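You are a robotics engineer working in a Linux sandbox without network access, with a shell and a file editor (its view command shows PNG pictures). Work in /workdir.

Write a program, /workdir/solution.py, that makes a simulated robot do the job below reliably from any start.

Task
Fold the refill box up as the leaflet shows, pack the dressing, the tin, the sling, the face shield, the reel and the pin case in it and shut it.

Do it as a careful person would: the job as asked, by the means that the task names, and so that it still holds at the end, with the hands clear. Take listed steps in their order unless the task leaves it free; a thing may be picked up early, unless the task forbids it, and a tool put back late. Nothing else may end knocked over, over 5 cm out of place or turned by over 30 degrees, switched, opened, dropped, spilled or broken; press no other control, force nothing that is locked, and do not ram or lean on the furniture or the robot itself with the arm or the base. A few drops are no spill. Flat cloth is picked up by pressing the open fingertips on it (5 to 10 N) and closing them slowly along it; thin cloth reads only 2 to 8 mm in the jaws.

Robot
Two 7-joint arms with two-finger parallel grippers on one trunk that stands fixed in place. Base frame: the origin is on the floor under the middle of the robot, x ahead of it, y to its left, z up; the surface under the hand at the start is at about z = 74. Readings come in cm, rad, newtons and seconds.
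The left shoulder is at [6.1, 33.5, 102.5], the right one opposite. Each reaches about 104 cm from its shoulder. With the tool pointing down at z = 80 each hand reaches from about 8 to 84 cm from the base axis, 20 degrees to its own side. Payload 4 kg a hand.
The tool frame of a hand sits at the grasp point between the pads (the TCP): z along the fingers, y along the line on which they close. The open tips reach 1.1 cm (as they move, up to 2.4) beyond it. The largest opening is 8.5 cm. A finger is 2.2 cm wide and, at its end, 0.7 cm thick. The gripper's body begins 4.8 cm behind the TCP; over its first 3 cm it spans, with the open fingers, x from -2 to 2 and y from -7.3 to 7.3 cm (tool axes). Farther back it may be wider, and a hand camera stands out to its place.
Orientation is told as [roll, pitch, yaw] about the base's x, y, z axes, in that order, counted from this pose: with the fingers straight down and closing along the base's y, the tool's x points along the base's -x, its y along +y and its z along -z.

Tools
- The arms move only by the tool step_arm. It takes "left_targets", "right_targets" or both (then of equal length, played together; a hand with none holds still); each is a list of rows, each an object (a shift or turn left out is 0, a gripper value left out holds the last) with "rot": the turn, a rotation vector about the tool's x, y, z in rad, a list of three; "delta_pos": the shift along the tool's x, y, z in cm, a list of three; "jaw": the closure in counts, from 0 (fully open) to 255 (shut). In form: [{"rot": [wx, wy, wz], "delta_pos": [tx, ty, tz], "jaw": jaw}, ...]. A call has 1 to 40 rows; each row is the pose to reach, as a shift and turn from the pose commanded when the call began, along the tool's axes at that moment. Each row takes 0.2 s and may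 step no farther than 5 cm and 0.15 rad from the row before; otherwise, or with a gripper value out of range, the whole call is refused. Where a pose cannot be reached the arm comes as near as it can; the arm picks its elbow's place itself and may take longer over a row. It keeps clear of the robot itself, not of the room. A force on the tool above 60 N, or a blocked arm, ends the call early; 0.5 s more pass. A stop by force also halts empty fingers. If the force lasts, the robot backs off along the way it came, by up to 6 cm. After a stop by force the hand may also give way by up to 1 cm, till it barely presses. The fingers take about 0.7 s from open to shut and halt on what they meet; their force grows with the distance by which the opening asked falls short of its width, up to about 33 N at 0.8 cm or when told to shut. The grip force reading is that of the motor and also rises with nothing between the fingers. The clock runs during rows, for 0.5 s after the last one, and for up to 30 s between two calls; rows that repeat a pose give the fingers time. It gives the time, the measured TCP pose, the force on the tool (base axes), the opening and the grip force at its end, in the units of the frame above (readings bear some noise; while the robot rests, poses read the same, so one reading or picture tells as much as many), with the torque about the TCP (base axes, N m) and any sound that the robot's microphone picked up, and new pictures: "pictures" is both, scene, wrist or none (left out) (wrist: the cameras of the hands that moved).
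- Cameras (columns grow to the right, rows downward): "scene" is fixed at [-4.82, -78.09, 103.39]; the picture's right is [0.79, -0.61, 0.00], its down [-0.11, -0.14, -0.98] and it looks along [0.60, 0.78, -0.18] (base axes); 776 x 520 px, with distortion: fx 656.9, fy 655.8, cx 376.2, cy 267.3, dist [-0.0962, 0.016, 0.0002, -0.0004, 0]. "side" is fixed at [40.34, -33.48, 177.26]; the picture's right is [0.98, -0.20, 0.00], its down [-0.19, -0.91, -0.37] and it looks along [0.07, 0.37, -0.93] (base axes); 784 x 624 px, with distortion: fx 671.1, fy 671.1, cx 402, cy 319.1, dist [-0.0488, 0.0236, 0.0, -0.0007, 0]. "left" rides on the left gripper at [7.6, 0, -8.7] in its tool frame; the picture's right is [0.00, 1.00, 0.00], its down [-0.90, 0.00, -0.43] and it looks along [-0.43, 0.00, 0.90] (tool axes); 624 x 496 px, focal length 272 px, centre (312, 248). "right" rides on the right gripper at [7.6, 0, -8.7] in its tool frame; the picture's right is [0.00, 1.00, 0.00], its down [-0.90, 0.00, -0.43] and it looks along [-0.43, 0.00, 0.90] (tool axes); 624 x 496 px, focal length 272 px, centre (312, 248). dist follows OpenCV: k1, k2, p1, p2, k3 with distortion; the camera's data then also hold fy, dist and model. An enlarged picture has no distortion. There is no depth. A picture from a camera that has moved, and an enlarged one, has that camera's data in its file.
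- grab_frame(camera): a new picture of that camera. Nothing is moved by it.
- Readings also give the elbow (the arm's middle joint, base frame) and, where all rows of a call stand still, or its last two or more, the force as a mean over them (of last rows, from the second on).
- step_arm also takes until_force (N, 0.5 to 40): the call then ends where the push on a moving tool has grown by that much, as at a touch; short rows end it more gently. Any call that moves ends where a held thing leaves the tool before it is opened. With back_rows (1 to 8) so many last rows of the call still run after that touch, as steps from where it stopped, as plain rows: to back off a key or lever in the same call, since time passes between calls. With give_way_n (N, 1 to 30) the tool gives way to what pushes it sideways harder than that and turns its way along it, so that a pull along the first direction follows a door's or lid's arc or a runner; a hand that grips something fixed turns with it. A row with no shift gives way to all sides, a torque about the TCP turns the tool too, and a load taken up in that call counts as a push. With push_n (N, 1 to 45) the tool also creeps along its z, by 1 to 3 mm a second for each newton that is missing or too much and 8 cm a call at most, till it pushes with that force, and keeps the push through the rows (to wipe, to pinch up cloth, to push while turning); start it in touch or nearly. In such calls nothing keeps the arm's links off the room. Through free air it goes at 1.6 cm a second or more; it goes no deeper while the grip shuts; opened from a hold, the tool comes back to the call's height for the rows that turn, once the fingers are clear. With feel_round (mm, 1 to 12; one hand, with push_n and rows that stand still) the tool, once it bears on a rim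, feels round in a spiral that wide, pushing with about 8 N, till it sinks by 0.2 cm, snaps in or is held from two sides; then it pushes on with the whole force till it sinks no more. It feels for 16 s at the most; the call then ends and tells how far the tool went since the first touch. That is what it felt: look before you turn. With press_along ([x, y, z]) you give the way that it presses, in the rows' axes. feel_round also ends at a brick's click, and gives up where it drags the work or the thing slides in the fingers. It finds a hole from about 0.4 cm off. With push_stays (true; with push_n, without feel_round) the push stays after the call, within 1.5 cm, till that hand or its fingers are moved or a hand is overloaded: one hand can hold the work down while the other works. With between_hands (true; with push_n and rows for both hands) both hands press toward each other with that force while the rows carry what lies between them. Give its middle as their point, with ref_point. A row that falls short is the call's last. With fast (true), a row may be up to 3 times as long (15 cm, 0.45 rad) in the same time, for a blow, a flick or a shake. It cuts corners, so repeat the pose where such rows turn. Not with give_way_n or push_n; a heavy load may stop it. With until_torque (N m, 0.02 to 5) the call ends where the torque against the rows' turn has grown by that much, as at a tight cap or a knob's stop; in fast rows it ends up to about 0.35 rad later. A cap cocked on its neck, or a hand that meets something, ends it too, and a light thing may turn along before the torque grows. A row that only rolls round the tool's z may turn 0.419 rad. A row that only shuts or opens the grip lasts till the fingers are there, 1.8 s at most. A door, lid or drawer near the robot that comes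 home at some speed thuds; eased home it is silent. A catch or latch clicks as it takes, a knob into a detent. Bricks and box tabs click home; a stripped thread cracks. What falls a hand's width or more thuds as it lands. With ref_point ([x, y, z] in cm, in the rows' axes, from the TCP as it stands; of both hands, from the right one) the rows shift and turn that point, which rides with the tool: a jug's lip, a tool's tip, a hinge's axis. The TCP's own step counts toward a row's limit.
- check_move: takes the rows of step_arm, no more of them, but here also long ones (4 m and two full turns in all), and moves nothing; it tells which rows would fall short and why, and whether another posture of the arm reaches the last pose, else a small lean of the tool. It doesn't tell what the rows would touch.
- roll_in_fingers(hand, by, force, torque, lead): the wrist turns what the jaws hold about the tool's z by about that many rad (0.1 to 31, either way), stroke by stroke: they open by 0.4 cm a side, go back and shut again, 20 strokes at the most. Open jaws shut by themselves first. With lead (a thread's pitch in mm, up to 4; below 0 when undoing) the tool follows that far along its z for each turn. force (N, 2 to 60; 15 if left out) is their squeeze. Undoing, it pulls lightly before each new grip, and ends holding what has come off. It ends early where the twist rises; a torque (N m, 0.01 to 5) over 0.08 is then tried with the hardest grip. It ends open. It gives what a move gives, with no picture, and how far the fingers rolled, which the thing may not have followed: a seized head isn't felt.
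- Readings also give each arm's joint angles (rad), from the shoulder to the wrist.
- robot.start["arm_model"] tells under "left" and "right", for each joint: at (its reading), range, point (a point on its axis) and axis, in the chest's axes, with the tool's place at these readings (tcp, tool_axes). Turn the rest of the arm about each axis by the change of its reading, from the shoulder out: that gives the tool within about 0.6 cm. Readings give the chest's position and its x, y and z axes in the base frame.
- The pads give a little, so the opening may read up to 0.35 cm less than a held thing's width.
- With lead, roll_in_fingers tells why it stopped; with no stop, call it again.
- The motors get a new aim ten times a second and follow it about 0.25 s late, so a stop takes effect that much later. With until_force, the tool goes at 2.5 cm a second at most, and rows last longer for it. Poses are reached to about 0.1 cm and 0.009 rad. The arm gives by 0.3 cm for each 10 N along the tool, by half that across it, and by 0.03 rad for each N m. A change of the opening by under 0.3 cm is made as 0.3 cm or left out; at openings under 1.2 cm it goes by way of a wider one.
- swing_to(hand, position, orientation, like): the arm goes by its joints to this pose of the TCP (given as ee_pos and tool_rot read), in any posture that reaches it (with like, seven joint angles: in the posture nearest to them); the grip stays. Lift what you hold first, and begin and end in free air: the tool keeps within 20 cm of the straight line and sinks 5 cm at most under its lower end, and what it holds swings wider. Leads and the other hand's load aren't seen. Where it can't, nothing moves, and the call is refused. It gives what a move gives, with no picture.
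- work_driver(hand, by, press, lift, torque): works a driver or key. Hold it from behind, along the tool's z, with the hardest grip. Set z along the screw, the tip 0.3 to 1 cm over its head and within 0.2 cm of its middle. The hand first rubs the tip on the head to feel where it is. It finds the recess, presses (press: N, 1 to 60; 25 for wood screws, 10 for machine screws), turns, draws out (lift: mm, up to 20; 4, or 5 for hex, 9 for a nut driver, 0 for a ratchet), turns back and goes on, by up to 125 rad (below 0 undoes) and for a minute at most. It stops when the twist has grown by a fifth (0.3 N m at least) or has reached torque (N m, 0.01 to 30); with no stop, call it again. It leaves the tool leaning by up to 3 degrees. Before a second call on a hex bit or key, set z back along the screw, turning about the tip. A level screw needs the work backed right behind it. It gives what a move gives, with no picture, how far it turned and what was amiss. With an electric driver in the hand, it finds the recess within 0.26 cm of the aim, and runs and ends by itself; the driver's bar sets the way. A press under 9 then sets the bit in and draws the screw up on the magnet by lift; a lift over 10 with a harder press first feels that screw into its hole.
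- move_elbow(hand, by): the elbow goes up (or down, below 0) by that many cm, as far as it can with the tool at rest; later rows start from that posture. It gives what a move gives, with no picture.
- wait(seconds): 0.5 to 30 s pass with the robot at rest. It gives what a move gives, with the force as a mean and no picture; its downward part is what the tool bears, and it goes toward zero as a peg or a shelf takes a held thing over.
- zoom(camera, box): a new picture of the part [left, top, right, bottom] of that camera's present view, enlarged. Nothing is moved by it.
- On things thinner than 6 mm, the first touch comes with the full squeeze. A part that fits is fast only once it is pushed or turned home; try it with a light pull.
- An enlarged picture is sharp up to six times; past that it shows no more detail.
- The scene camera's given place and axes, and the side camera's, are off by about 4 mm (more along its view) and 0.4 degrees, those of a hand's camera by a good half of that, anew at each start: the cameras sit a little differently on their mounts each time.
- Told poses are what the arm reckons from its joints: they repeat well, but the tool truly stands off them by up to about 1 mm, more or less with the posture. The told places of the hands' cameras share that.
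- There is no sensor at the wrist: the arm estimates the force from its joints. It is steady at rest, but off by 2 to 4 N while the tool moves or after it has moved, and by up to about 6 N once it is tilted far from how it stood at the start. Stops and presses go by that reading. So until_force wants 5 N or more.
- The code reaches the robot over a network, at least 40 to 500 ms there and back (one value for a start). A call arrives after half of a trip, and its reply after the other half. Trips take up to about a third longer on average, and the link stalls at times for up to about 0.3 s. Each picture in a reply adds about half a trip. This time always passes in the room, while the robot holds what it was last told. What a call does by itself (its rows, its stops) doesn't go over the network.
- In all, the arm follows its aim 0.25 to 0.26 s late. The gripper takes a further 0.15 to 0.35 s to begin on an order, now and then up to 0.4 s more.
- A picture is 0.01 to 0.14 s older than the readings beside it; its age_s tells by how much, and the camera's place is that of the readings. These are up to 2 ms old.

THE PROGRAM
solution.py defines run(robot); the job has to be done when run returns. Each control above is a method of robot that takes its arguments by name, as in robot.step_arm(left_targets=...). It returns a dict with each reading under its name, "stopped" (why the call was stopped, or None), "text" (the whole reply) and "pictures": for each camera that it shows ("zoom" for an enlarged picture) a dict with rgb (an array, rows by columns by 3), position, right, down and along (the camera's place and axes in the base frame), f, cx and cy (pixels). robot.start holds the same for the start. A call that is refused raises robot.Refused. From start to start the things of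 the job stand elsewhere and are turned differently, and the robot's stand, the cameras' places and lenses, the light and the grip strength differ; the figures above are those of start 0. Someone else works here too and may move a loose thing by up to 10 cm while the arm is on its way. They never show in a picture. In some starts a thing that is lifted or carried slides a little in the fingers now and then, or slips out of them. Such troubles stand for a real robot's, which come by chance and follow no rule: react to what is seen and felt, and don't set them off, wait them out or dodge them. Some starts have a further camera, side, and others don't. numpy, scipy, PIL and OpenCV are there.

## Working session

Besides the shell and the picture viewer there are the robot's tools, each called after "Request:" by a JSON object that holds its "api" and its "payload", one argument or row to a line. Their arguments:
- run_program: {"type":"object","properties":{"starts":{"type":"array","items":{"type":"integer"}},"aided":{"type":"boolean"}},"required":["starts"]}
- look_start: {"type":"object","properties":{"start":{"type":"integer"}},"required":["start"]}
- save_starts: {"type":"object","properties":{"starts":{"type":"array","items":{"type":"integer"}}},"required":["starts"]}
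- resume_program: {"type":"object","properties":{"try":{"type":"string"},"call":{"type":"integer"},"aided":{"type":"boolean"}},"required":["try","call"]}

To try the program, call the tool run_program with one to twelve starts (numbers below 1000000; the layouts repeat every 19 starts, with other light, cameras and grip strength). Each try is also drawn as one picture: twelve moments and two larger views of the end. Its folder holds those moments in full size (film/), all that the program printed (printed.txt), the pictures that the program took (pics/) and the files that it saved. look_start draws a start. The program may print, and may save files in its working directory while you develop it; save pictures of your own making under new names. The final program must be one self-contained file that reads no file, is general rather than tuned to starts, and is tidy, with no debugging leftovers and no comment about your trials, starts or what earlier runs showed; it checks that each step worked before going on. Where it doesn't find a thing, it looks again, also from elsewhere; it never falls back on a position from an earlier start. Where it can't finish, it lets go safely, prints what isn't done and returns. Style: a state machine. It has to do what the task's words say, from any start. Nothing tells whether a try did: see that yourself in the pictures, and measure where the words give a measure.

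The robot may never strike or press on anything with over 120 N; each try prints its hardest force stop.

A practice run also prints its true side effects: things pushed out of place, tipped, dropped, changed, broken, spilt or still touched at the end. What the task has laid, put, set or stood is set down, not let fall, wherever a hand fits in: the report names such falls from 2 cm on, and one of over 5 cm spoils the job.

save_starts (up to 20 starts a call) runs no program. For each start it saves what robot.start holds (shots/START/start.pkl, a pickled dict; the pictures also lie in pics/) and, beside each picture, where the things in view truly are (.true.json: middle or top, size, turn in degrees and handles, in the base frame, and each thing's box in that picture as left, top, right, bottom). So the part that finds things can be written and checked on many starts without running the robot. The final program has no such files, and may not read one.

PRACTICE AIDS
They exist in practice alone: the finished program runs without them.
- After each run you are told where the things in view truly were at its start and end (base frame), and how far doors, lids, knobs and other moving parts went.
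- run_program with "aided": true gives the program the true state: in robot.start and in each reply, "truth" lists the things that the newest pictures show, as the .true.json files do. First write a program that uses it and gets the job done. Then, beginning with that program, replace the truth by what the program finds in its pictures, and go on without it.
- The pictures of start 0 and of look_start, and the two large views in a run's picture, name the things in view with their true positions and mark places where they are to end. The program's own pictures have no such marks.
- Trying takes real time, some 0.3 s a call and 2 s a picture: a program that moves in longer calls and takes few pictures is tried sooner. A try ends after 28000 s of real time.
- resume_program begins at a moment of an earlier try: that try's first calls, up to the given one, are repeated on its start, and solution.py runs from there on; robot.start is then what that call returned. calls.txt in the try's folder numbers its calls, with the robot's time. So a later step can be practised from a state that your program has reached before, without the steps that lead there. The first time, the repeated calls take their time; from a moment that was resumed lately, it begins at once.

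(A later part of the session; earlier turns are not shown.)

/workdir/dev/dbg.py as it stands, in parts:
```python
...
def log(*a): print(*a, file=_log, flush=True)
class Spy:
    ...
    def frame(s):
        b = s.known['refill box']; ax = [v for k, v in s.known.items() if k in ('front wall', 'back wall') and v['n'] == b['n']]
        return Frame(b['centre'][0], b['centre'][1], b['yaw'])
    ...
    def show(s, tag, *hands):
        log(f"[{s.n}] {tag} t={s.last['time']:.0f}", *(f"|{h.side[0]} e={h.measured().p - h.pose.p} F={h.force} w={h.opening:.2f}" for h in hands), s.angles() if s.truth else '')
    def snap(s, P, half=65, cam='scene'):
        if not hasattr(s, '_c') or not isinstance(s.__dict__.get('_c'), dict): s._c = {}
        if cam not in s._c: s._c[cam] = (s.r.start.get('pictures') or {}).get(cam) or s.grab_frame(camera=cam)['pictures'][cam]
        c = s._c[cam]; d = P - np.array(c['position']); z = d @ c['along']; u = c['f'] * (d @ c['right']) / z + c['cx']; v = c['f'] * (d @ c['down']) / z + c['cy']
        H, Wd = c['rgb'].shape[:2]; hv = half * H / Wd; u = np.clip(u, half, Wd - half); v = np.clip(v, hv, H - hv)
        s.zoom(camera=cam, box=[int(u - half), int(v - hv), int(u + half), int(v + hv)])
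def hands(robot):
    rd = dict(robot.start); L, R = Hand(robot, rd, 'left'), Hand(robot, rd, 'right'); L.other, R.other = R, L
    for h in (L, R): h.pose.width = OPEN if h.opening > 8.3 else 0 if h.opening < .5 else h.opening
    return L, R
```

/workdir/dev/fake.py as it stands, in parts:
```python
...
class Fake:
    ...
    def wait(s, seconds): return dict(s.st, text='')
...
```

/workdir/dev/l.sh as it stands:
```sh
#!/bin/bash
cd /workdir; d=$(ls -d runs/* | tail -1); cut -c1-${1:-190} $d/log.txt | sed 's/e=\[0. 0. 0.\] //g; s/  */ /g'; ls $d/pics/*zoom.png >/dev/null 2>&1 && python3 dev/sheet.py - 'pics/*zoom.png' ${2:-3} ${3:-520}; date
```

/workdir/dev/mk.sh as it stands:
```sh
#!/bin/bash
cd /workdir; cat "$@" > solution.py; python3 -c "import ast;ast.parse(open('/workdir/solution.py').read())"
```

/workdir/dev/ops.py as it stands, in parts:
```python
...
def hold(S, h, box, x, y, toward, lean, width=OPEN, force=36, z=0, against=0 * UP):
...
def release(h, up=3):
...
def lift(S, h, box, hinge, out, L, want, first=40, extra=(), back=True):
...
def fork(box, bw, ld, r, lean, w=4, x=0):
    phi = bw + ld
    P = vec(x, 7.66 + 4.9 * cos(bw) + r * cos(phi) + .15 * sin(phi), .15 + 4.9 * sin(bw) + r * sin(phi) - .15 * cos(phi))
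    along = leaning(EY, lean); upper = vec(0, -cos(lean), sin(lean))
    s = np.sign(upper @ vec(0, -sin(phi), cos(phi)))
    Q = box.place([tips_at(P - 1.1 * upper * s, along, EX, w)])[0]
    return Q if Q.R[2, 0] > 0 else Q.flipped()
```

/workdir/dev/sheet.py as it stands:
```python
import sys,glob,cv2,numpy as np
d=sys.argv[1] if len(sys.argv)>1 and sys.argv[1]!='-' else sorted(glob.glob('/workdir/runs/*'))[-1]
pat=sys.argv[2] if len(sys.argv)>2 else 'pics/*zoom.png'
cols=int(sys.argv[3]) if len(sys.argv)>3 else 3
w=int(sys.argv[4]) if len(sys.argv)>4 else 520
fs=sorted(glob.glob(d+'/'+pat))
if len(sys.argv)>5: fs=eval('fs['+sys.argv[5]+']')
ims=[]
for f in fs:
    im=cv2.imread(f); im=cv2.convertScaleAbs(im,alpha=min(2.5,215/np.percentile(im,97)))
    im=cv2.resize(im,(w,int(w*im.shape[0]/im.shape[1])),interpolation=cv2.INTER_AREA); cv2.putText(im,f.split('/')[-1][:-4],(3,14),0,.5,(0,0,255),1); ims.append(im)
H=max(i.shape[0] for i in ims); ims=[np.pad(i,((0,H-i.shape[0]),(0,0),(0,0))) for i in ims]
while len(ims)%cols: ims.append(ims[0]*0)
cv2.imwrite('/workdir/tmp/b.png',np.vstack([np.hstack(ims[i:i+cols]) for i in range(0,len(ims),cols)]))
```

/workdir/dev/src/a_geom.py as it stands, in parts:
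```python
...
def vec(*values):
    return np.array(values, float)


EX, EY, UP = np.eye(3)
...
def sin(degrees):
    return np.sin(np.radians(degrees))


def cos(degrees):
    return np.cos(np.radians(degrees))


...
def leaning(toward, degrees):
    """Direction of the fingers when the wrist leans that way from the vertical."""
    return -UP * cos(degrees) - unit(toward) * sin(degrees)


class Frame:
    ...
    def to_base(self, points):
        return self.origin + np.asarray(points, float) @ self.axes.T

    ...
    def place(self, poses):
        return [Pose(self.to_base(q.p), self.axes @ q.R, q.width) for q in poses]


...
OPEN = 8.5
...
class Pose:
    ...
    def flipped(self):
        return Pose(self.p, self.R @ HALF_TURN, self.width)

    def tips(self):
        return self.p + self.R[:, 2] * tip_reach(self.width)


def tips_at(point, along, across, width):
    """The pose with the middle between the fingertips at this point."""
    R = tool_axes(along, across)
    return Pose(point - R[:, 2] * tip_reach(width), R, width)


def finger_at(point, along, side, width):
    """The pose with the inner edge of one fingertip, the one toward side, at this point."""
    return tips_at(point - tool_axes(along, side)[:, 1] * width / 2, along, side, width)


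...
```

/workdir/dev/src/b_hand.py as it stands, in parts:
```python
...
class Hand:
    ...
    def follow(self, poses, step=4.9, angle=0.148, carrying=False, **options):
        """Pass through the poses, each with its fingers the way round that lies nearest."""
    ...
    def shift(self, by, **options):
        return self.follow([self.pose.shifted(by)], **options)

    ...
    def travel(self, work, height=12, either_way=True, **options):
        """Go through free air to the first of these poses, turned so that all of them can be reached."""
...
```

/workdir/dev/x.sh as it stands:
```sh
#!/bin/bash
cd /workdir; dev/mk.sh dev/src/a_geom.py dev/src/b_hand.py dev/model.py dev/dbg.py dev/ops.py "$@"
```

View /workdir/tmp/b.png

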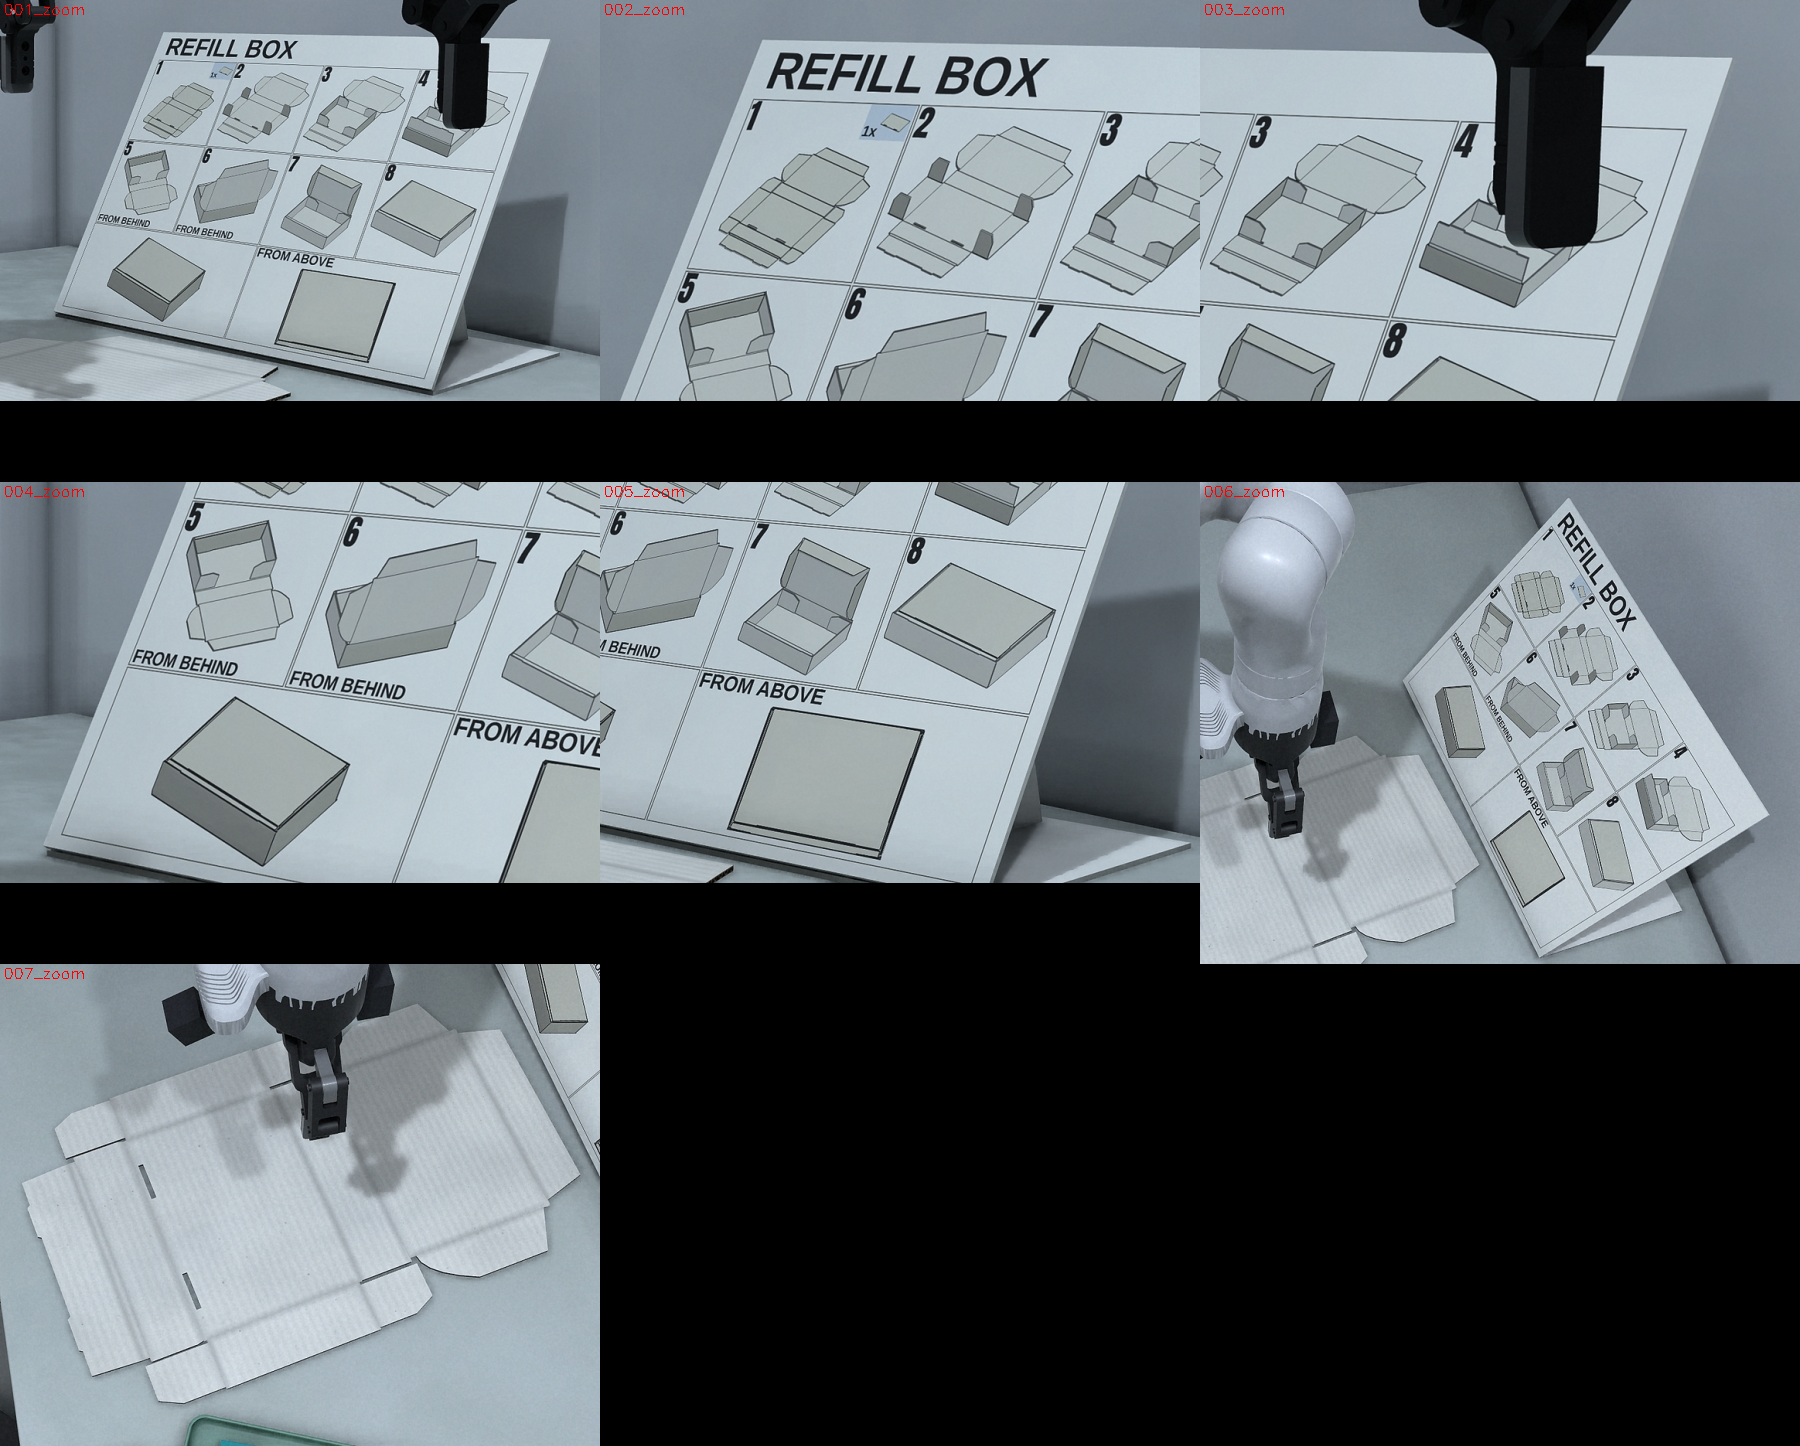

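```bash
cd /workdir && cat > dev/e17.py <<'EOF'
def run(robot):
    S = Spy(robot); L, R = hands(S); box = S.frame()
    R.rest = R.pose; R.zero = vec(0, 0, 1.5); R.point = R.pose.tips()
    sn = lambda: S.snap(box.to_base(vec(0, 6, 8)), 120)
    Y = lambda y, z: box.place([finger_at(vec(0, y, z), leaning(EY, 4), EY, OPEN)])[0]
    for y, z in ((21, 11.8), (19, 13), (16, 13.8), (12.5, 14.2), (9, 15), (6.5, 15.5), (4.5, 15.5)):
        L.follow([Y(y, z)], step=1.5); S.show(' y%.0f' % y, L)
    sn()
    L.follow([Y(9, 15.5), Y(16, 15), Y(22, 14), Y(24, 14), Y(24, 22)], step=2.5); S.show(' back', L); sn()
    release(R); R.shift(5 * UP)
    hold(S, R, S.frame(), 0, -7.2, vec(0, -1, 0), 45, width=4, force=12, z=5.0); box = S.frame()
    bw, ld = S.known['back wall']['now'], S.known['lid']['now']; log(bw, ld)
    Fk = lambda y, z, lean: (lambda Q: Q if Q.R[2, 0] > 0 else Q.flipped())(box.place([tips_at(vec(0, y, z), leaning(EY, lean), EX, 4)])[0])
    P = [Fk(25, 12.5, 12), Fk(16, 14, 12), Fk(9, 15, 12), Fk(4, 14.5, 12), Fk(1.2, 12.6, 12)]
    L.travel(P, height=24, either_way=False); S.show('behind', L)
    for q in P[1:]: L.follow([q], step=2); S.show(' p', L, R)
    sn(); release(R, 1); R.shift(vec(0, -8, 4))
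    for ld in (62, 68, 73, 78, 83, 88, 91):
        L.follow([fork(box, 90, ld, 9.5, 12)], step=1); S.show(' ld%d' % ld, L)
        if ld in (73, 83, 91): sn()
    L.shift(vec(0, 0, 2), step=.5); S.show('up2', L); L.shift(vec(0, 0, 12)); S.show('free', L); sn()
    S.wait(seconds=5); L.shift(UP); S.show('later', L)
EOF
dev/x.sh dev/e17.py
```

```text
(no output)
```

Request:
{"api": "resume_program", "payload": {
  "try": "028_start10",
  "call": 157,
  "aided": true
}}

```text
start 10: the program ran to its end; ended at 393 s after 39 calls; force stops 0; side effects: none; picture: runs/030_start10/film.png
truly, at the start (base frame, cm): refill box middle [51.7, 18.5, 74.1], turned -1.0 degrees; dressing middle [55.0, -10.3, 75.3], turned 68.0 degrees; refill box inside top [51.7, 18.7, 74.3], turned -1.0 degrees; tin middle [51.2, -18.8, 75.3], turned 61.0 degrees; sling middle [62.9, -13.7, 75.4], turned 71.0 degrees; face shield middle [70.8, -17.2, 75.3], turned 63.0 degrees; reel middle [59.1, -22.3, 75.2], turned 64.0 degrees; pin case middle [66.9, -25.8, 75.2], turned 67.0 degrees; refill box left front ear middle [38.5, 8.4, 74.1], turned to -0.0 degrees (shut 90.0, open 0.0); refill tray middle [61.0, -18.0, 74.6], turned 66.0 degrees; refill box front wall middle [51.6, 8.4, 74.1], turned to -0.0 degrees (shut 90.0, open 0.0); refill box left side middle [38.6, 18.7, 74.1], turned to 0.0 degrees (shut 90.0, open 0.0); refill box wall top middle [51.6, 5.6, 74.1], turned to -0.0 degrees (shut 90.0, open 0.0); refill box inner wall middle [51.5, 2.9, 74.1], turned to -0.0 degrees (shut 90.0, open 0.0); refill box left back ear middle [38.8, 28.7, 74.1], turned to 0.0 degrees (shut 90.0, open 0.0); refill box back wall middle [51.9, 28.6, 74.1],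 turned to -0.0 degrees (shut 90.0, open 0.0)
truly, at the end (base frame, cm): refill box middle [51.0, 18.5, 74.1], turned -2.0 degrees; dressing middle [55.0, -10.3, 75.3], turned 68.0 degrees; refill box inside top [51.0, 18.6, 74.3], turned -2.0 degrees; tin middle [51.2, -18.8, 75.3], turned 61.0 degrees; sling middle [62.9, -13.7, 75.4], turned 71.0 degrees; face shield middle [70.8, -17.2, 75.3], turned 63.0 degrees; reel middle [59.1, -22.3, 75.2], turned 64.0 degrees; pin case middle [66.9, -25.8, 75.2], turned 67.0 degrees; refill box wall top middle [50.7, 11.1, 79.1], turned to 81.8 degrees (shut 90.0, open 0.0); refill box front wall middle [50.7, 10.8, 76.6], turned to 89.5 degrees (shut 90.0, open 0.0); refill box inner wall middle [50.7, 11.5, 76.7], turned to 97.3 degrees (shut 90.0, open 0.0); refill box right side middle [61.7, 18.1, 76.6], turned to 88.7 degrees (shut 90.0, open 0.0); refill box left side middle [40.3, 18.9, 76.6], turned to 88.7 degrees (shut 90.0, open 0.0); refill box left back ear middle [43.3, 26.1, 76.7], turned to 88.6 degrees (shut 90.0, open 0.0); refill box right back ear middle [59.2, 25.6, 76.7], turned to 88.3 degrees (shut 90.0, open 0.0); refill tray middle [61.0, -18.0, 74.6], turned 66.0 degrees
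truly, parts that move: refill box left front ear turns from 90 (shut) to 0 (open) degrees: -0 at the start, -0 to -0 on the way, -0 at the end; refill box front wall turns from 90 (shut) to 0 (open) degrees: -0 at the start, -0 to 90.3 on the way, 89.5 at the end; refill box left side turns from 90 (shut) to 0 (open) degrees: 0 at the start, 0 to 88.8 on the way, 88.7 at the end; refill box wall top turns from 90 (shut) to 0 (open) degrees: -0 at the start, -0 to 81.8 on the way, 81.8 at the end; refill box inner wall turns from 90 (shut) to 0 (open) degrees: -0 at the start, -0 to 97.3 on the way, 97.3 at the end; refill box left back ear turns from 90 (shut) to 0 (open) degrees: 0 at the start, 0 to 90.3 on the way, 88.6 at the end; refill box back wall turns from 90 (shut) to 0 (open) degrees: -0 at the start, -0 to 1.6 on the way, 1.6 at the end; refill box lid flap turns from 90 (shut) to 0 (open) degrees: 95.1 at the start, 95 to 95.1 on the way, 95 at the end
```

```bash
cd /workdir && dev/l.sh 230 3 520
```

```text
[1] y21 t=332 |l e=[ 0.08 -0.13 0.01] F=[-0.3 4. 2.3] w=8.56 FW=90 IW=97 LS=89 L=52 LF=95 RLW=95 RS=89 WT=82 box=[50.8, 18.3, 74.1],-2,0
[2] y19 t=333 |l e=[ 0.07 -0.21 0.02] F=[-0.4 2.7 1.8] w=8.52 FW=90 IW=97 LS=89 L=62 LF=95 RLW=95 RS=89 WT=82 box=[50.8, 18.3, 74.1],-2,0
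[3] y16 t=334 |l e=[ 0.07 -0.24 0.17] F=[-0.4 2.5 3.5] w=8.52 FW=90 IW=97 LBE=88 LS=89 L=77 LF=95 RLW=95? RS=89 WT=82 box=[50.8, 18.3, 74.1],-2,0
[4] y12 t=336 |l e=[-0. -0.28 0.03] F=[-0.8 2.1 0.4] w=8.52 FW=90 IW=97 LBE=88 LS=89 L=87 LF=95 RLW=95? RS=89 WT=82 box=[50.8, 18.3, 74.1],-2,0
[5] y9 t=337 |l e=[-0.08 0.4 -0.34] F=[-0.3 11.8 -5.9] w=8.40 FW=90 IW=97 LBE=90 LS=89 L=93 LF=95 RLW=95? RS=89 WT=82 box=[50.8, 18.3, 74.1],-2,0
[6] y6 t=339 |l e=[-0.07 0.31 -0.09] F=[-0.6 11.2 -1.6] w=8.40 BW=2 FW=90 IW=97 LBE=89 LS=89 L=93? LF=95? RBE=89 RLW=95? RS=89 WT=82 box=[50.8, 18.2, 74.1],-2,0
 (7 step_arm) left hand out of reach, approached as far as the arm can: row 2 (row 2: the arm would meet the other arm; short by 0.5 cm and 0.0 rad)
[7] y4 t=340 |l e=[0.07 1.27 0.03] F=[-1.3 18.6 -0.5] w=8.24 BW=2 FW=90 IW=97 LBE=89 LS=89 L=93? LF=95? RBE=88 RLW=95? RS=89 WT=82 box=[50.9, 18.2, 74.1],-2,0
[10] back t=344 |l e=[ 0.13 0.25 -0.21] F=[-0.6 -0.1 -2.2] w=8.52 BW=2 FW=90 IW=97 LBE=89 LS=89 L=93? LF=95 RBE=88? RLW=95? RS=89 WT=82 box=[50.9, 18.2, 74.1],-2,0
 release [ 0.4 -0.5 26.7] [-0.02 -0.08 -0.04]
 released [ 0.26 0.43 -0.49]
[14] hold: room=12.9 q=[-0.1 1.08 -0.94 1.71 0.3 0.25 0.93] t=350 |r e=[-0.07 0.02 0.04] F=[1.6 0.6 1.2] w=4.00 BW=2? FW=90 IW=97 LBE=89 LS=89 L=42 LF=95 RBE=88? RLW=95? RS=89 WT=82 box=[50.9, 18.2, 74.1],-2,0
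[15] touch [-0.01 -7.19 5.73] t=352 |r F=[0.7 0.7 1.8] w=4.00 BW=2? FW=90 IW=97 LBE=89 LS=89 L=42 LF=95 RBE=88? RLW=95? RS=89 WT=82 box=[50.9, 18.3, 74.1],-2,0
[16] bear [-0.17 -0.18 -0.97] t=354 |r F=[-0.4 -2.4 12.3] w=4.04 BW=2? FW=90 IW=97 LBE=89 LS=89 L=42 LF=95 RBE=88? RLW=95? RS=89 WT=82 box=[50.9, 18.3, 74.1],-2,0
1.5 41.9
[17] behind t=362 |l e=[ 0.09 0.19 -0.32] F=[-1.7 -0.2 -1.2] w=4.00 BW=2? FW=90 IW=97 LBE=89? LS=89 L=42 LF=95 RBE=88? RLW=95 RS=89 WT=82 box=[50.9, 18.3, 74.1],-2,0
[18] p t=364 |l e=[ 0.05 0.16 -0.13] F=[-0.7 -0.5 -0.1] w=4.00 |r e=[ 0. -0.05 -0.13] F=[ 0.3 -2.6 12.6] w=4.04 BW=2? FW=90 IW=97 LBE=89? LLW=95 LS=89 L=42 LF=95 RBE=88? RLW=95 RS=89? WT=82 box=[50.9, 18.3, 74.1],-2,0
[19] p t=366 |l e=[ 0.04 0.2 -0.1 ] F=[-1. -1.2 0.2] w=4.00 |r e=[ 0. -0.05 -0.13] F=[ 0.3 -2.6 12.6] w=4.04 BW=2? FW=90 IW=97 LBE=89? LLW=95? LS=89 L=42 LF=95 RBE=88? RLW=95 RS=89 WT=82 box=[50.9, 18.3, 74.1],-2,0
[20] p t=367 |l e=[ 0. 0.18 -0.07] F=[-1.1 -0.1 -0.6] w=4.00 |r e=[ 0. -0.05 -0.13] F=[ 0.3 -2.8 12.7] w=4.04 BW=2 FW=90 IW=97 LBE=89 LLW=95? LS=89 L=42? LF=95? RBE=88 RLW=95? RS=89 WT=82 box=[50.9, 18.3, 74.1],-2,0
[21] p t=368 |l e=[-0.06 0.17 -0.04] F=[-1.9 -1.2 0.6] w=4.00 |r e=[ 0. -0.04 -0.13] F=[ 0.3 -2.4 12.2] w=4.04 BW=2 FW=90 IW=97 LBE=89 LLW=95? LS=89 L=42? LF=95? RBE=88 RLW=95? RS=89 WT=82 box=[50.9, 18.3, 74.1],-2,0
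 release [ 0.3 -2.4 12.2] [-0.04 -0.28 -0.45]
 released [-0.02 0.27 -0.28]
[25] ld62 t=373 |l e=[-0. 0.15 -0.01] F=[-1.3 -0.7 0.4] w=4.00 BW=2 FW=90 IW=97 LBE=89 LLW=95? LS=89 L=42? LF=95? RBE=88 RLW=95? RS=89 WT=82 box=[51.0, 18.5, 74.1],-2,0
[26] ld68 t=374 |l e=[-0.02 0.12 -0.05] F=[-0.4 0.2 0.2] w=4.00 BW=2 FW=90 IW=97 LBE=89 LLW=95? LS=89 L=42? LF=95? RBE=88 RLW=95? RS=89 WT=82 box=[51.0, 18.5, 74.1],-2,0
[27] ld73 t=375 |l e=[ 0.03 0.16 -0.04] F=[-2.9 0.5 1.5] w=4.00 BW=2 FW=90 IW=97 LBE=89 LLW=95? LS=89 L=42? LF=95? RBE=88 RLW=95? RS=89 WT=82 box=[51.0, 18.5, 74.1],-2,0
[29] ld78 t=377 |l e=[-0.06 0.12 -0.03] F=[-1.9 0.2 0.1] w=4.00 BW=2 FW=90 IW=97 LBE=89 LLW=95? LS=89 L=42? LF=95? RBE=88 RLW=95? RS=89 WT=82 box=[51.0, 18.5, 74.1],-2,0
[30] ld83 t=378 |l e=[-0.07 0.1 0.03] F=[-1.4 0.4 -0.8] w=4.00 BW=2 FW=90 IW=97 LBE=89 LLW=95? LS=89 L=42? LF=95? RBE=88 RLW=95? RS=89 WT=82 box=[51.0, 18.5, 74.1],-2,0
[32] ld88 t=380 |l e=[0.03 0.07 0.07] F=[-2.1 -0.9 0.7] w=4.00 BW=2 FW=90 IW=97 LBE=89 LLW=95? LS=89 L=42? LF=95? RBE=88 RLW=95? RS=89 WT=82 box=[51.0, 18.5, 74.1],-2,0
[33] ld91 t=381 |l e=[-0.07 0.1 -0. ] F=[-0.7 -0.1 0.8] w=4.00 BW=2 FW=90 IW=97 LBE=89 LLW=95? LS=89 L=42? LF=95? RBE=88 RLW=95? RS=89 WT=82 box=[51.0, 18.5, 74.1],-2,0
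[35] up2 t=384 |l e=[-0.02 0.11 0.05] F=[-1.8 -0.9 -2.2] w=4.00 BW=2 FW=90 IW=97 LBE=89 LLW=95? LS=89 L=42? LF=95? RBE=88 RLW=95? RS=89 WT=82 box=[51.0, 18.5, 74.1],-2,0
[36] free t=385 |l e=[-0.07 0.26 0.06] F=[-1. 0. 0.4] w=4.00 BW=2 FW=90 IW=97 LBE=89 LLW=95? LS=89 L=42? LF=95? RBE=88 RLW=95? RS=89 WT=82 box=[51.0, 18.5, 74.1],-2,0
[39] later t=392 |l e=[-0.08 0.24 0.08] F=[-1.7 -0.9 -1.4] w=4.00 BW=2? FW=90 IW=97 LBE=89 LLW=95? LS=89 L=42? LF=95? RBE=88 RLW=95? RS=89 WT=82 box=[51.0, 18.5, 74.1],-2,0
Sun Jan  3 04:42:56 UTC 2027
```

View /workdir/tmp/b.png

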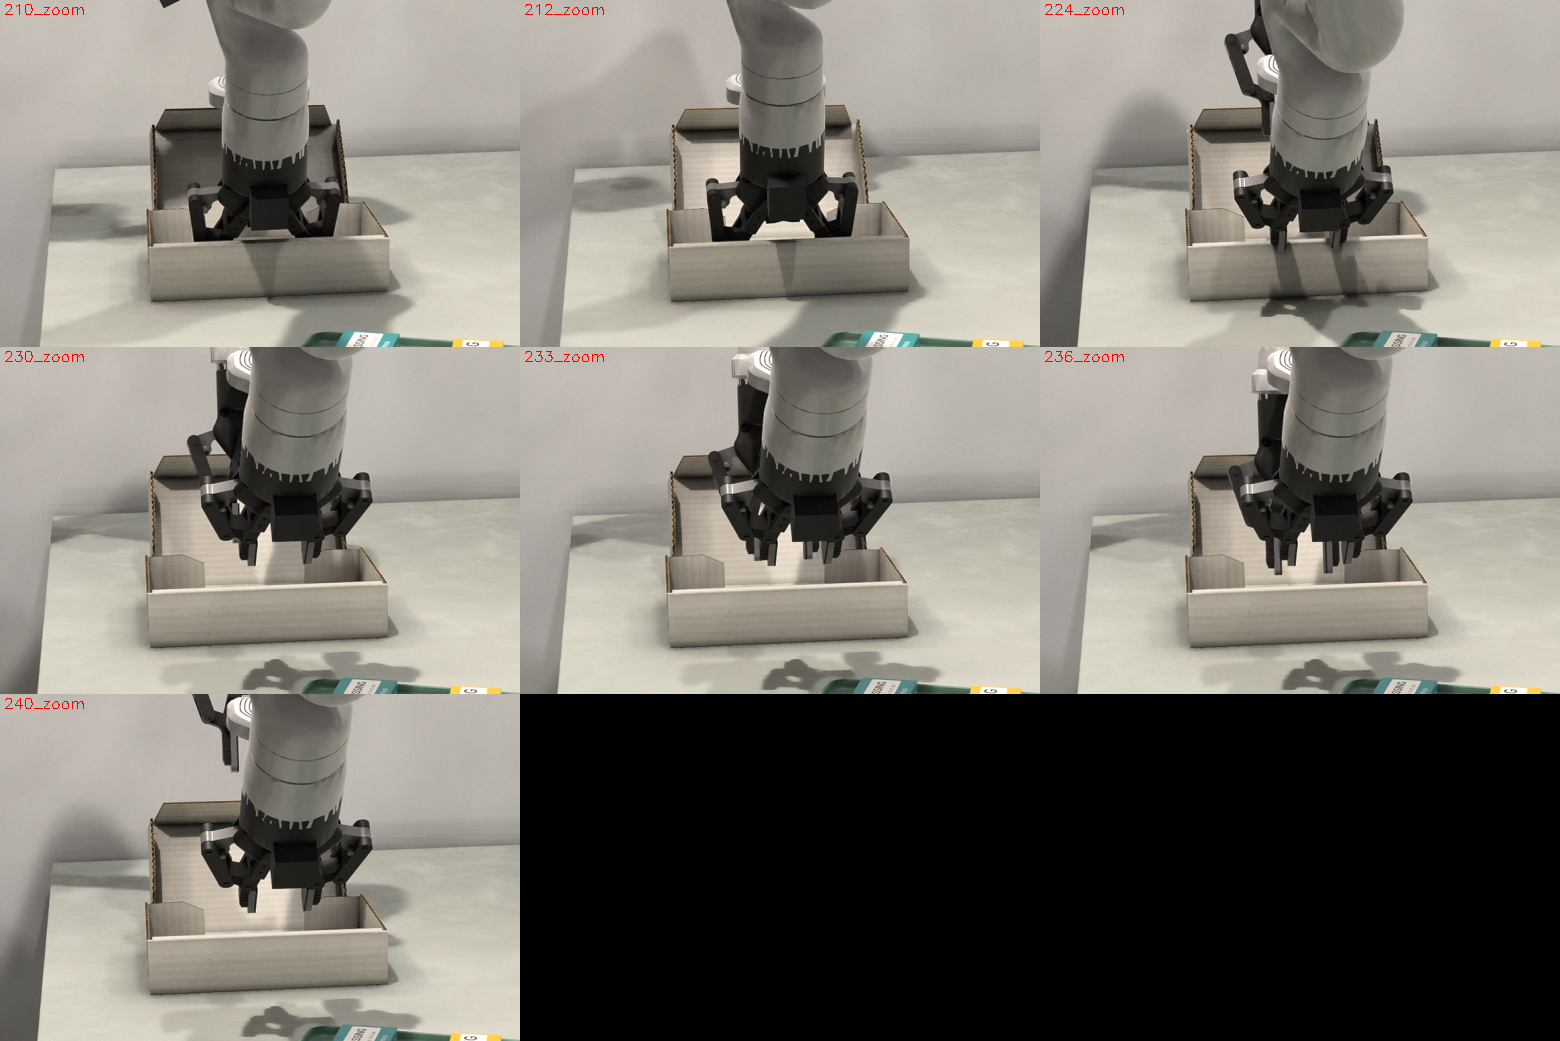

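```bash
cd /workdir && tail -8 runs/028_start10/calls.txt | cut -c1-150; cat > dev/e17.py <<'EOF'
def run(robot):
    S = Spy(robot); L, R = hands(S); box = S.frame()
    R.rest = R.pose; R.zero = vec(0, 0, 1.5); R.point = R.pose.tips()
    sn = lambda: S.snap(box.to_base(vec(0, 6, 8)), 120)
    at, d, z0 = lift(S, L, box, vec(0, 7.66, 0), EY, 19.35, 9, first=30, back=False)
    for a in (40, 50, 60, 70, 80, 90):
        L.follow([at(19.35 * cos(a) + d - .7, 19.35 * sin(a) - 1.2)], step=1.5); S.show(' a%.0f' % a, L)
    sn()
    L.follow([at(19.35 * cos(a) + d, 19.35 * sin(a) - 1.5) for a in (75, 60, 45, 35)] + [at(19, 12), at(19, 22)], step=2.5); S.show(' back', L); sn()
    release(R); R.shift(5 * UP)
    hold(S, R, S.frame(), 0, -7.2, vec(0, -1, 0), 45, width=4, force=12, z=5.0); box = S.frame()
    bw, ld = S.known['back wall']['now'], S.known['lid']['now']; log(bw, ld)
    Fk = lambda y, z, lean: (lambda Q: Q if Q.R[2, 0] > 0 else Q.flipped())(box.place([tips_at(vec(0, y, z), leaning(EY, lean), EX, 4)])[0])
    P = [Fk(26, 10.5, 12), Fk(20, 12.5, 12), Fk(15, 14.5, 12), Fk(9, 15, 12), Fk(4, 14.5, 12), Fk(1.2, 12.6, 12)]
    L.travel(P, height=24, either_way=False); S.show('behind', L)
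    for q in P[1:]: L.follow([q], step=2); S.show(' p', L, R)
    sn(); release(R, 1); R.shift(vec(0, -8, 4))
    for ld in (62, 68, 73, 78, 83, 88, 91):
        L.follow([fork(box, 90, ld, 9.5, 12)], step=1); S.show(' ld%d' % ld, L)
        if ld in (73, 83, 91): sn()
    L.shift(vec(0, 0, 2), step=.5); S.show('up2', L); L.shift(vec(0, 0, 12)); S.show('free', L); sn()
    S.wait(seconds=5); L.shift(UP); S.show('later', L)
EOF
dev/x.sh dev/e17.py
```

```text
152 320.3 s step_arm
153 324.2 s step_arm
154 325.9 s step_arm
155 327.1 s step_arm
156 328.4 s step_arm
157 330.2 s step_arm
158 330.6 s grab_frame
159 331.2 s zoom
```

Request:
{"api": "resume_program", "payload": {
  "try": "028_start10",
  "call": 152,
  "aided": true
}}

```text
start 10: the program ran to its end; ended at 393 s after 44 calls; force stops 0; side effects: none; picture: runs/031_start10/film.png
truly, at the start (base frame, cm): refill box middle [51.7, 18.5, 74.1], turned -1.0 degrees; dressing middle [55.0, -10.3, 75.3], turned 68.0 degrees; refill box inside top [51.7, 18.7, 74.3], turned -1.0 degrees; tin middle [51.2, -18.8, 75.3], turned 61.0 degrees; sling middle [62.9, -13.7, 75.4], turned 71.0 degrees; face shield middle [70.8, -17.2, 75.3], turned 63.0 degrees; reel middle [59.1, -22.3, 75.2], turned 64.0 degrees; pin case middle [66.9, -25.8, 75.2], turned 67.0 degrees; refill box left front ear middle [38.5, 8.4, 74.1], turned to -0.0 degrees (shut 90.0, open 0.0); refill tray middle [61.0, -18.0, 74.6], turned 66.0 degrees; refill box front wall middle [51.6, 8.4, 74.1], turned to -0.0 degrees (shut 90.0, open 0.0); refill box left side middle [38.6, 18.7, 74.1], turned to 0.0 degrees (shut 90.0, open 0.0); refill box wall top middle [51.6, 5.6, 74.1], turned to -0.0 degrees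 (shut 90.0, open 0.0); refill box inner wall middle [51.5, 2.9, 74.1], turned to -0.0 degrees (shut 90.0, open 0.0); refill box left back ear middle [38.8, 28.7, 74.1], turned to 0.0 degrees (shut 90.0, open 0.0); refill box back wall middle [51.9, 28.6, 74.1], turned to -0.0 degrees (shut 90.0, open 0.0)
truly, at the end (base frame, cm): refill box middle [50.9, 18.7, 74.1], turned -2.0 degrees; dressing middle [55.0, -10.3, 75.3], turned 68.0 degrees; refill box inside top [50.9, 18.9, 74.3], turned -2.0 degrees; tin middle [51.2, -18.8, 75.3], turned 61.0 degrees; sling middle [62.9, -13.7, 75.4], turned 71.0 degrees; face shield middle [70.8, -17.2, 75.3], turned 63.0 degrees; reel middle [59.1, -22.3, 75.2], turned 64.0 degrees; pin case middle [66.9, -25.8, 75.2], turned 67.0 degrees; refill box wall top middle [50.7, 11.4, 79.1], turned to 81.8 degrees (shut 90.0, open 0.0); refill box front wall middle [50.7, 11.1, 76.6], turned to 89.5 degrees (shut 90.0, open 0.0); refill box inner wall middle [50.7, 11.8, 76.7], turned to 97.3 degrees (shut 90.0, open 0.0); refill box right side middle [61.6, 18.4, 76.6], turned to 88.7 degrees (shut 90.0, open 0.0); refill box left side middle [40.2, 19.1, 76.6], turned to 88.7 degrees (shut 90.0, open 0.0); refill box left back ear middle [43.2, 26.4, 76.7], turned to 88.4 degrees (shut 90.0, open 0.0); refill box right back ear middle [59.1, 25.9, 76.7], turned to 88.1 degrees (shut 90.0, open 0.0); refill tray middle [61.0, -18.0, 74.6], turned 66.0 degrees
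truly, parts that move: refill box left front ear turns from 90 (shut) to 0 (open) degrees: -0 at the start, -0 to -0 on the way, -0 at the end; refill box front wall turns from 90 (shut) to 0 (open) degrees: -0 at the start, -0 to 89.9 on the way, 89.5 at the end; refill box left side turns from 90 (shut) to 0 (open) degrees: 0 at the start, 0 to 88.7 on the way, 88.7 at the end; refill box wall top turns from 90 (shut) to 0 (open) degrees: -0 at the start, -0 to 81.8 on the way, 81.8 at the end; refill box inner wall turns from 90 (shut) to 0 (open) degrees: -0 at the start, -0 to 97.3 on the way, 97.3 at the end; refill box left back ear turns from 90 (shut) to 0 (open) degrees: 0 at the start, 0 to 88.4 on the way, 88.4 at the end; refill box back wall turns from 90 (shut) to 0 (open) degrees: -0 at the start, -0.1 to 0.8 on the way, 0.8 at the end; refill box lid turns from 90 (shut) to 0 (open) degrees: 0.1 at the start, 0 to 46.5 on the way, 12.6 at the end
```

```bash
cd /workdir && dev/l.sh 230 3 520 | sed 's/FW=90 IW=97//; s/RS=89?* WT=82//; s/LS=89?* //'
```

```text
[1] lift: room=9.7 q=[ 0.16 0.84 0.65 1.78 -0.76 0.83 -2.21] t=324 |l e=[-0.04 0.03 0.05] F=[-0.3 -1. -0.6] w=8.52  LBE=88? LLW=95 LF=95 RBE=88? RLW=95  box=[50.9, 18.8, 74.1],-2,0
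[3] z0=-0.01 pre=0.77 e=-0.36 f=7.8 t=327 |l e=[-0. 0.4 0.02] F=[-1.7 7.9 -0.7] w=8.56  LBE=88? LLW=95 LF=95 RBE=88? RLW=95  box=[50.9, 18.5, 74.1],-2,0
[4] first t=328 |l e=[-0.04 0.17 0. ] F=[ 0.1 3.4 -0.1] w=8.52  LBE=88? LLW=95 L=16 LF=95 RBE=88? RLW=95  box=[50.8, 18.5, 74.1],-2,0
[5] a40 t=330 |l e=[-0.02 0.28 0.14] F=[-1.7 4.9 2.9] w=8.52  LBE=88? LLW=95? L=38 LF=95 RBE=88? RLW=95  box=[50.8, 18.5, 74.1],-2,0
[6] a50 t=331 |l e=[-0.06 -0. 0.03] F=[-1.6 4. 2.4] w=8.52  LBE=88? LLW=95? L=46 LF=95 RBE=88? RLW=95  box=[50.8, 18.5, 74.1],-2,0
[7] a60 t=333 |l e=[-0.02 -0.1 -0.04] F=[-0.7 0.1 -1.4] w=8.52 BW=1  LBE=88 LLW=95? L=46? LF=95? RBE=88 RLW=95?  box=[50.8, 18.5, 74.1],-2,0
[8] a70 t=334 |l e=[-0.01 -0.12 0.01] F=[-0.8 -0.1 -1. ] w=8.52 BW=1  LBE=88 LLW=95? L=46? LF=95? RBE=88 RLW=95?  box=[50.8, 18.5, 74.1],-2,0
[9] a80 t=336 |l e=[-0.09 -0.09 -0. ] F=[-0.8 0.6 -0.5] w=8.52 BW=1  LBE=88 LLW=95? L=46? LF=95? RBE=88 RLW=95?  box=[50.8, 18.5, 74.1],-2,0
[10] a90 t=337 |l e=[-0.03 0.13 -0.01] F=[-0.9 2.6 -0.1] w=8.56 BW=1  LBE=88 LLW=95? L=46? LF=95? RBE=88 RLW=95?  box=[50.8, 18.5, 74.1],-2,0
[13] back t=342 |l e=[-0.05 -0.08 0.02] F=[-0.8 0.2 -1.1] w=8.52 BW=1  LBE=88 LLW=95? L=46? LF=95? RBE=88 RLW=95?  box=[50.8, 18.5, 74.1],-2,0
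 release [ 0.6 1.3 23.9] [-0.14 -0.29 -0.06]
 (15 step_arm) stopped in row 2 (right hand): the held thing left the tool; the commanded pose is now the measured one
 released [-0.03 0. -0.06]
[18] hold: room=16.2 q=[-0.09 1.08 -0.93 1.7 0.27 0.25 0.96] t=348 |r e=[0.01 0.05 0.12] F=[0.3 0. 0.6] w=3.96 BW=1?  LBE=88 LLW=95? L=46? LF=95 RBE=88 RLW=95?  box=[50.8, 18.5, 74.1],-2,0
[19] touch [ 0.07 -7.16 5.77] t=350 |r F=[0.7 0.8 1.6] w=3.96 BW=1?  LBE=88 LLW=95? L=46? LF=95 RBE=88 RLW=95?  box=[50.9, 18.6, 74.1],-2,0
[20] bear [-0.17 -0.18 -0.97] t=352 |r F=[ 1.1 -1.3 11.8] w=4.00 BW=1?  LBE=88 LLW=95? L=46? LF=95 RBE=88 RLW=95?  box=[50.9, 18.6, 74.1],-2,0
0.7 46.5
[21] behind t=360 |l e=[-0.09 -0.08 -0.04] F=[-1.6 -1.1 0.6] w=4.00 BW=1?  LBE=88? LLW=95? L=13 LF=95 RBE=88? RLW=95  box=[50.9, 18.6, 74.1],-2,0
[22] p t=362 |l e=[-0.06 -0.05 -0. ] F=[-1.4 0.4 -1. ] w=4.00 |r e=[-0.04 -0.05 -0.1 ] F=[ 1.1 -1.3 11.5] w=4.00 BW=1?  LBE=88? LLW=95? L=13 LF=95 RBE=88? RLW=95  box=[50.9, 18.6, 74.1],-2,0
[23] p t=364 |l e=[-0.04 -0.06 -0.05] F=[-2.4 0.3 0.4] w=4.00 |r e=[-0.04 -0.05 -0.1 ] F=[ 1. -1.4 11.3] w=4.00 BW=1?  LBE=88? LLW=95? L=13 LF=95 RBE=88? RLW=95  box=[50.9, 18.6, 74.1],-2,0
[24] p t=365 |l e=[-0.07 -0.05 -0.05] F=[-1.9 -0.3 -0.5] w=4.00 |r e=[-0.04 -0.05 -0.11] F=[ 1. -1.4 11.1] w=4.00 BW=1  LBE=88 LLW=95? L=13? LF=95? RBE=88 RLW=95?  box=[50.9, 18.6, 74.1],-2,0
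[25] p t=367 |l e=[-0.12 -0.08 -0.09] F=[-0.8 -0.2 -0.2] w=4.00 |r e=[-0.04 -0.05 -0.11] F=[ 1. -1.5 11.4] w=4.00 BW=1  LBE=88 LLW=95? L=13? LF=95? RBE=88 RLW=95?  box=[50.9, 18.6, 74.1],-2,0
[26] p t=368 |l e=[-0.11 -0.04 -0.11] F=[-0.9 -0.8 0.8] w=4.00 |r e=[-0.04 -0.05 -0.11] F=[ 1.1 -1.6 11.2] w=4.00 BW=1  LBE=88 LLW=95? L=13? LF=95? RBE=88 RLW=95?  box=[50.9, 18.6, 74.1],-2,0
 release [ 1.1 -1.6 11.2] [-0.06 -0.23 -0.36]
 released [ 0.24 0.21 -0.02]
[30] ld62 t=373 |l e=[-0.15 -0.07 -0.14] F=[-1.5 -0.2 -0.6] w=4.00 BW=1  LBE=88 LLW=95? L=13? LF=95? RBE=88 RLW=95?  box=[50.9, 18.7, 74.1],-2,0
[31] ld68 t=374 |l e=[-0.09 -0.05 -0.09] F=[-2.2 -0.7 -0.2] w=4.00 BW=1  LBE=88 LLW=95? L=13? LF=95? RBE=88 RLW=95?  box=[50.9, 18.7, 74.1],-2,0
[32] ld73 t=375 |l e=[-0.08 -0.07 -0.08] F=[-2. -0.6 0.6] w=4.00 BW=1  LBE=88 LLW=95? L=13? LF=95? RBE=88 RLW=95?  box=[50.9, 18.7, 74.1],-2,0
[34] ld78 t=377 |l e=[-0.12 -0.05 -0.14] F=[-1. 0.1 -0.4] w=4.00 BW=1  LBE=88 LLW=95? L=13? LF=95? RBE=88 RLW=95?  box=[50.9, 18.7, 74.1],-2,0
[35] ld83 t=378 |l e=[-0.1 0.01 -0.09] F=[-1.1 0.1 0.1] w=4.00 BW=1  LBE=88 LLW=95? L=13? LF=95? RBE=88 RLW=95?  box=[50.9, 18.7, 74.1],-2,0
[37] ld88 t=380 |l e=[-0.1 -0.05 -0.1 ] F=[-1.5 -1.2 0.8] w=4.00 BW=1  LBE=88 LLW=95? L=13? LF=95? RBE=88 RLW=95?  box=[50.9, 18.7, 74.1],-2,0
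[38] ld91 t=381 |l e=[-0.05 -0.03 -0.11] F=[-0.6 -0.1 1.1] w=4.00 BW=1  LBE=88 LLW=95? L=13? LF=95? RBE=88 RLW=95?  box=[50.9, 18.7, 74.1],-2,0
[40] up2 t=384 |l e=[-0.13 -0.03 -0.08] F=[-1.7 -1.2 -1.9] w=4.00 BW=1  LBE=88 LLW=95? L=13? LF=95? RBE=88 RLW=95?  box=[50.9, 18.7, 74.1],-2,0
[41] free t=385 |l e=[-0.13 -0.03 -0.06] F=[-0.8 -0.3 0.3] w=4.00 BW=1  LBE=88 LLW=95? L=13? LF=95? RBE=88 RLW=95?  box=[50.9, 18.7, 74.1],-2,0
[44] later t=392 |l e=[-0.16 -0.04 -0.05] F=[-1.5 -0.9 -1.1] w=4.00 BW=1?  LBE=88 LLW=95? L=13? LF=95? RBE=88 RLW=95?  box=[50.9, 18.7, 74.1],-2,0
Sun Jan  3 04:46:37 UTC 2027
```

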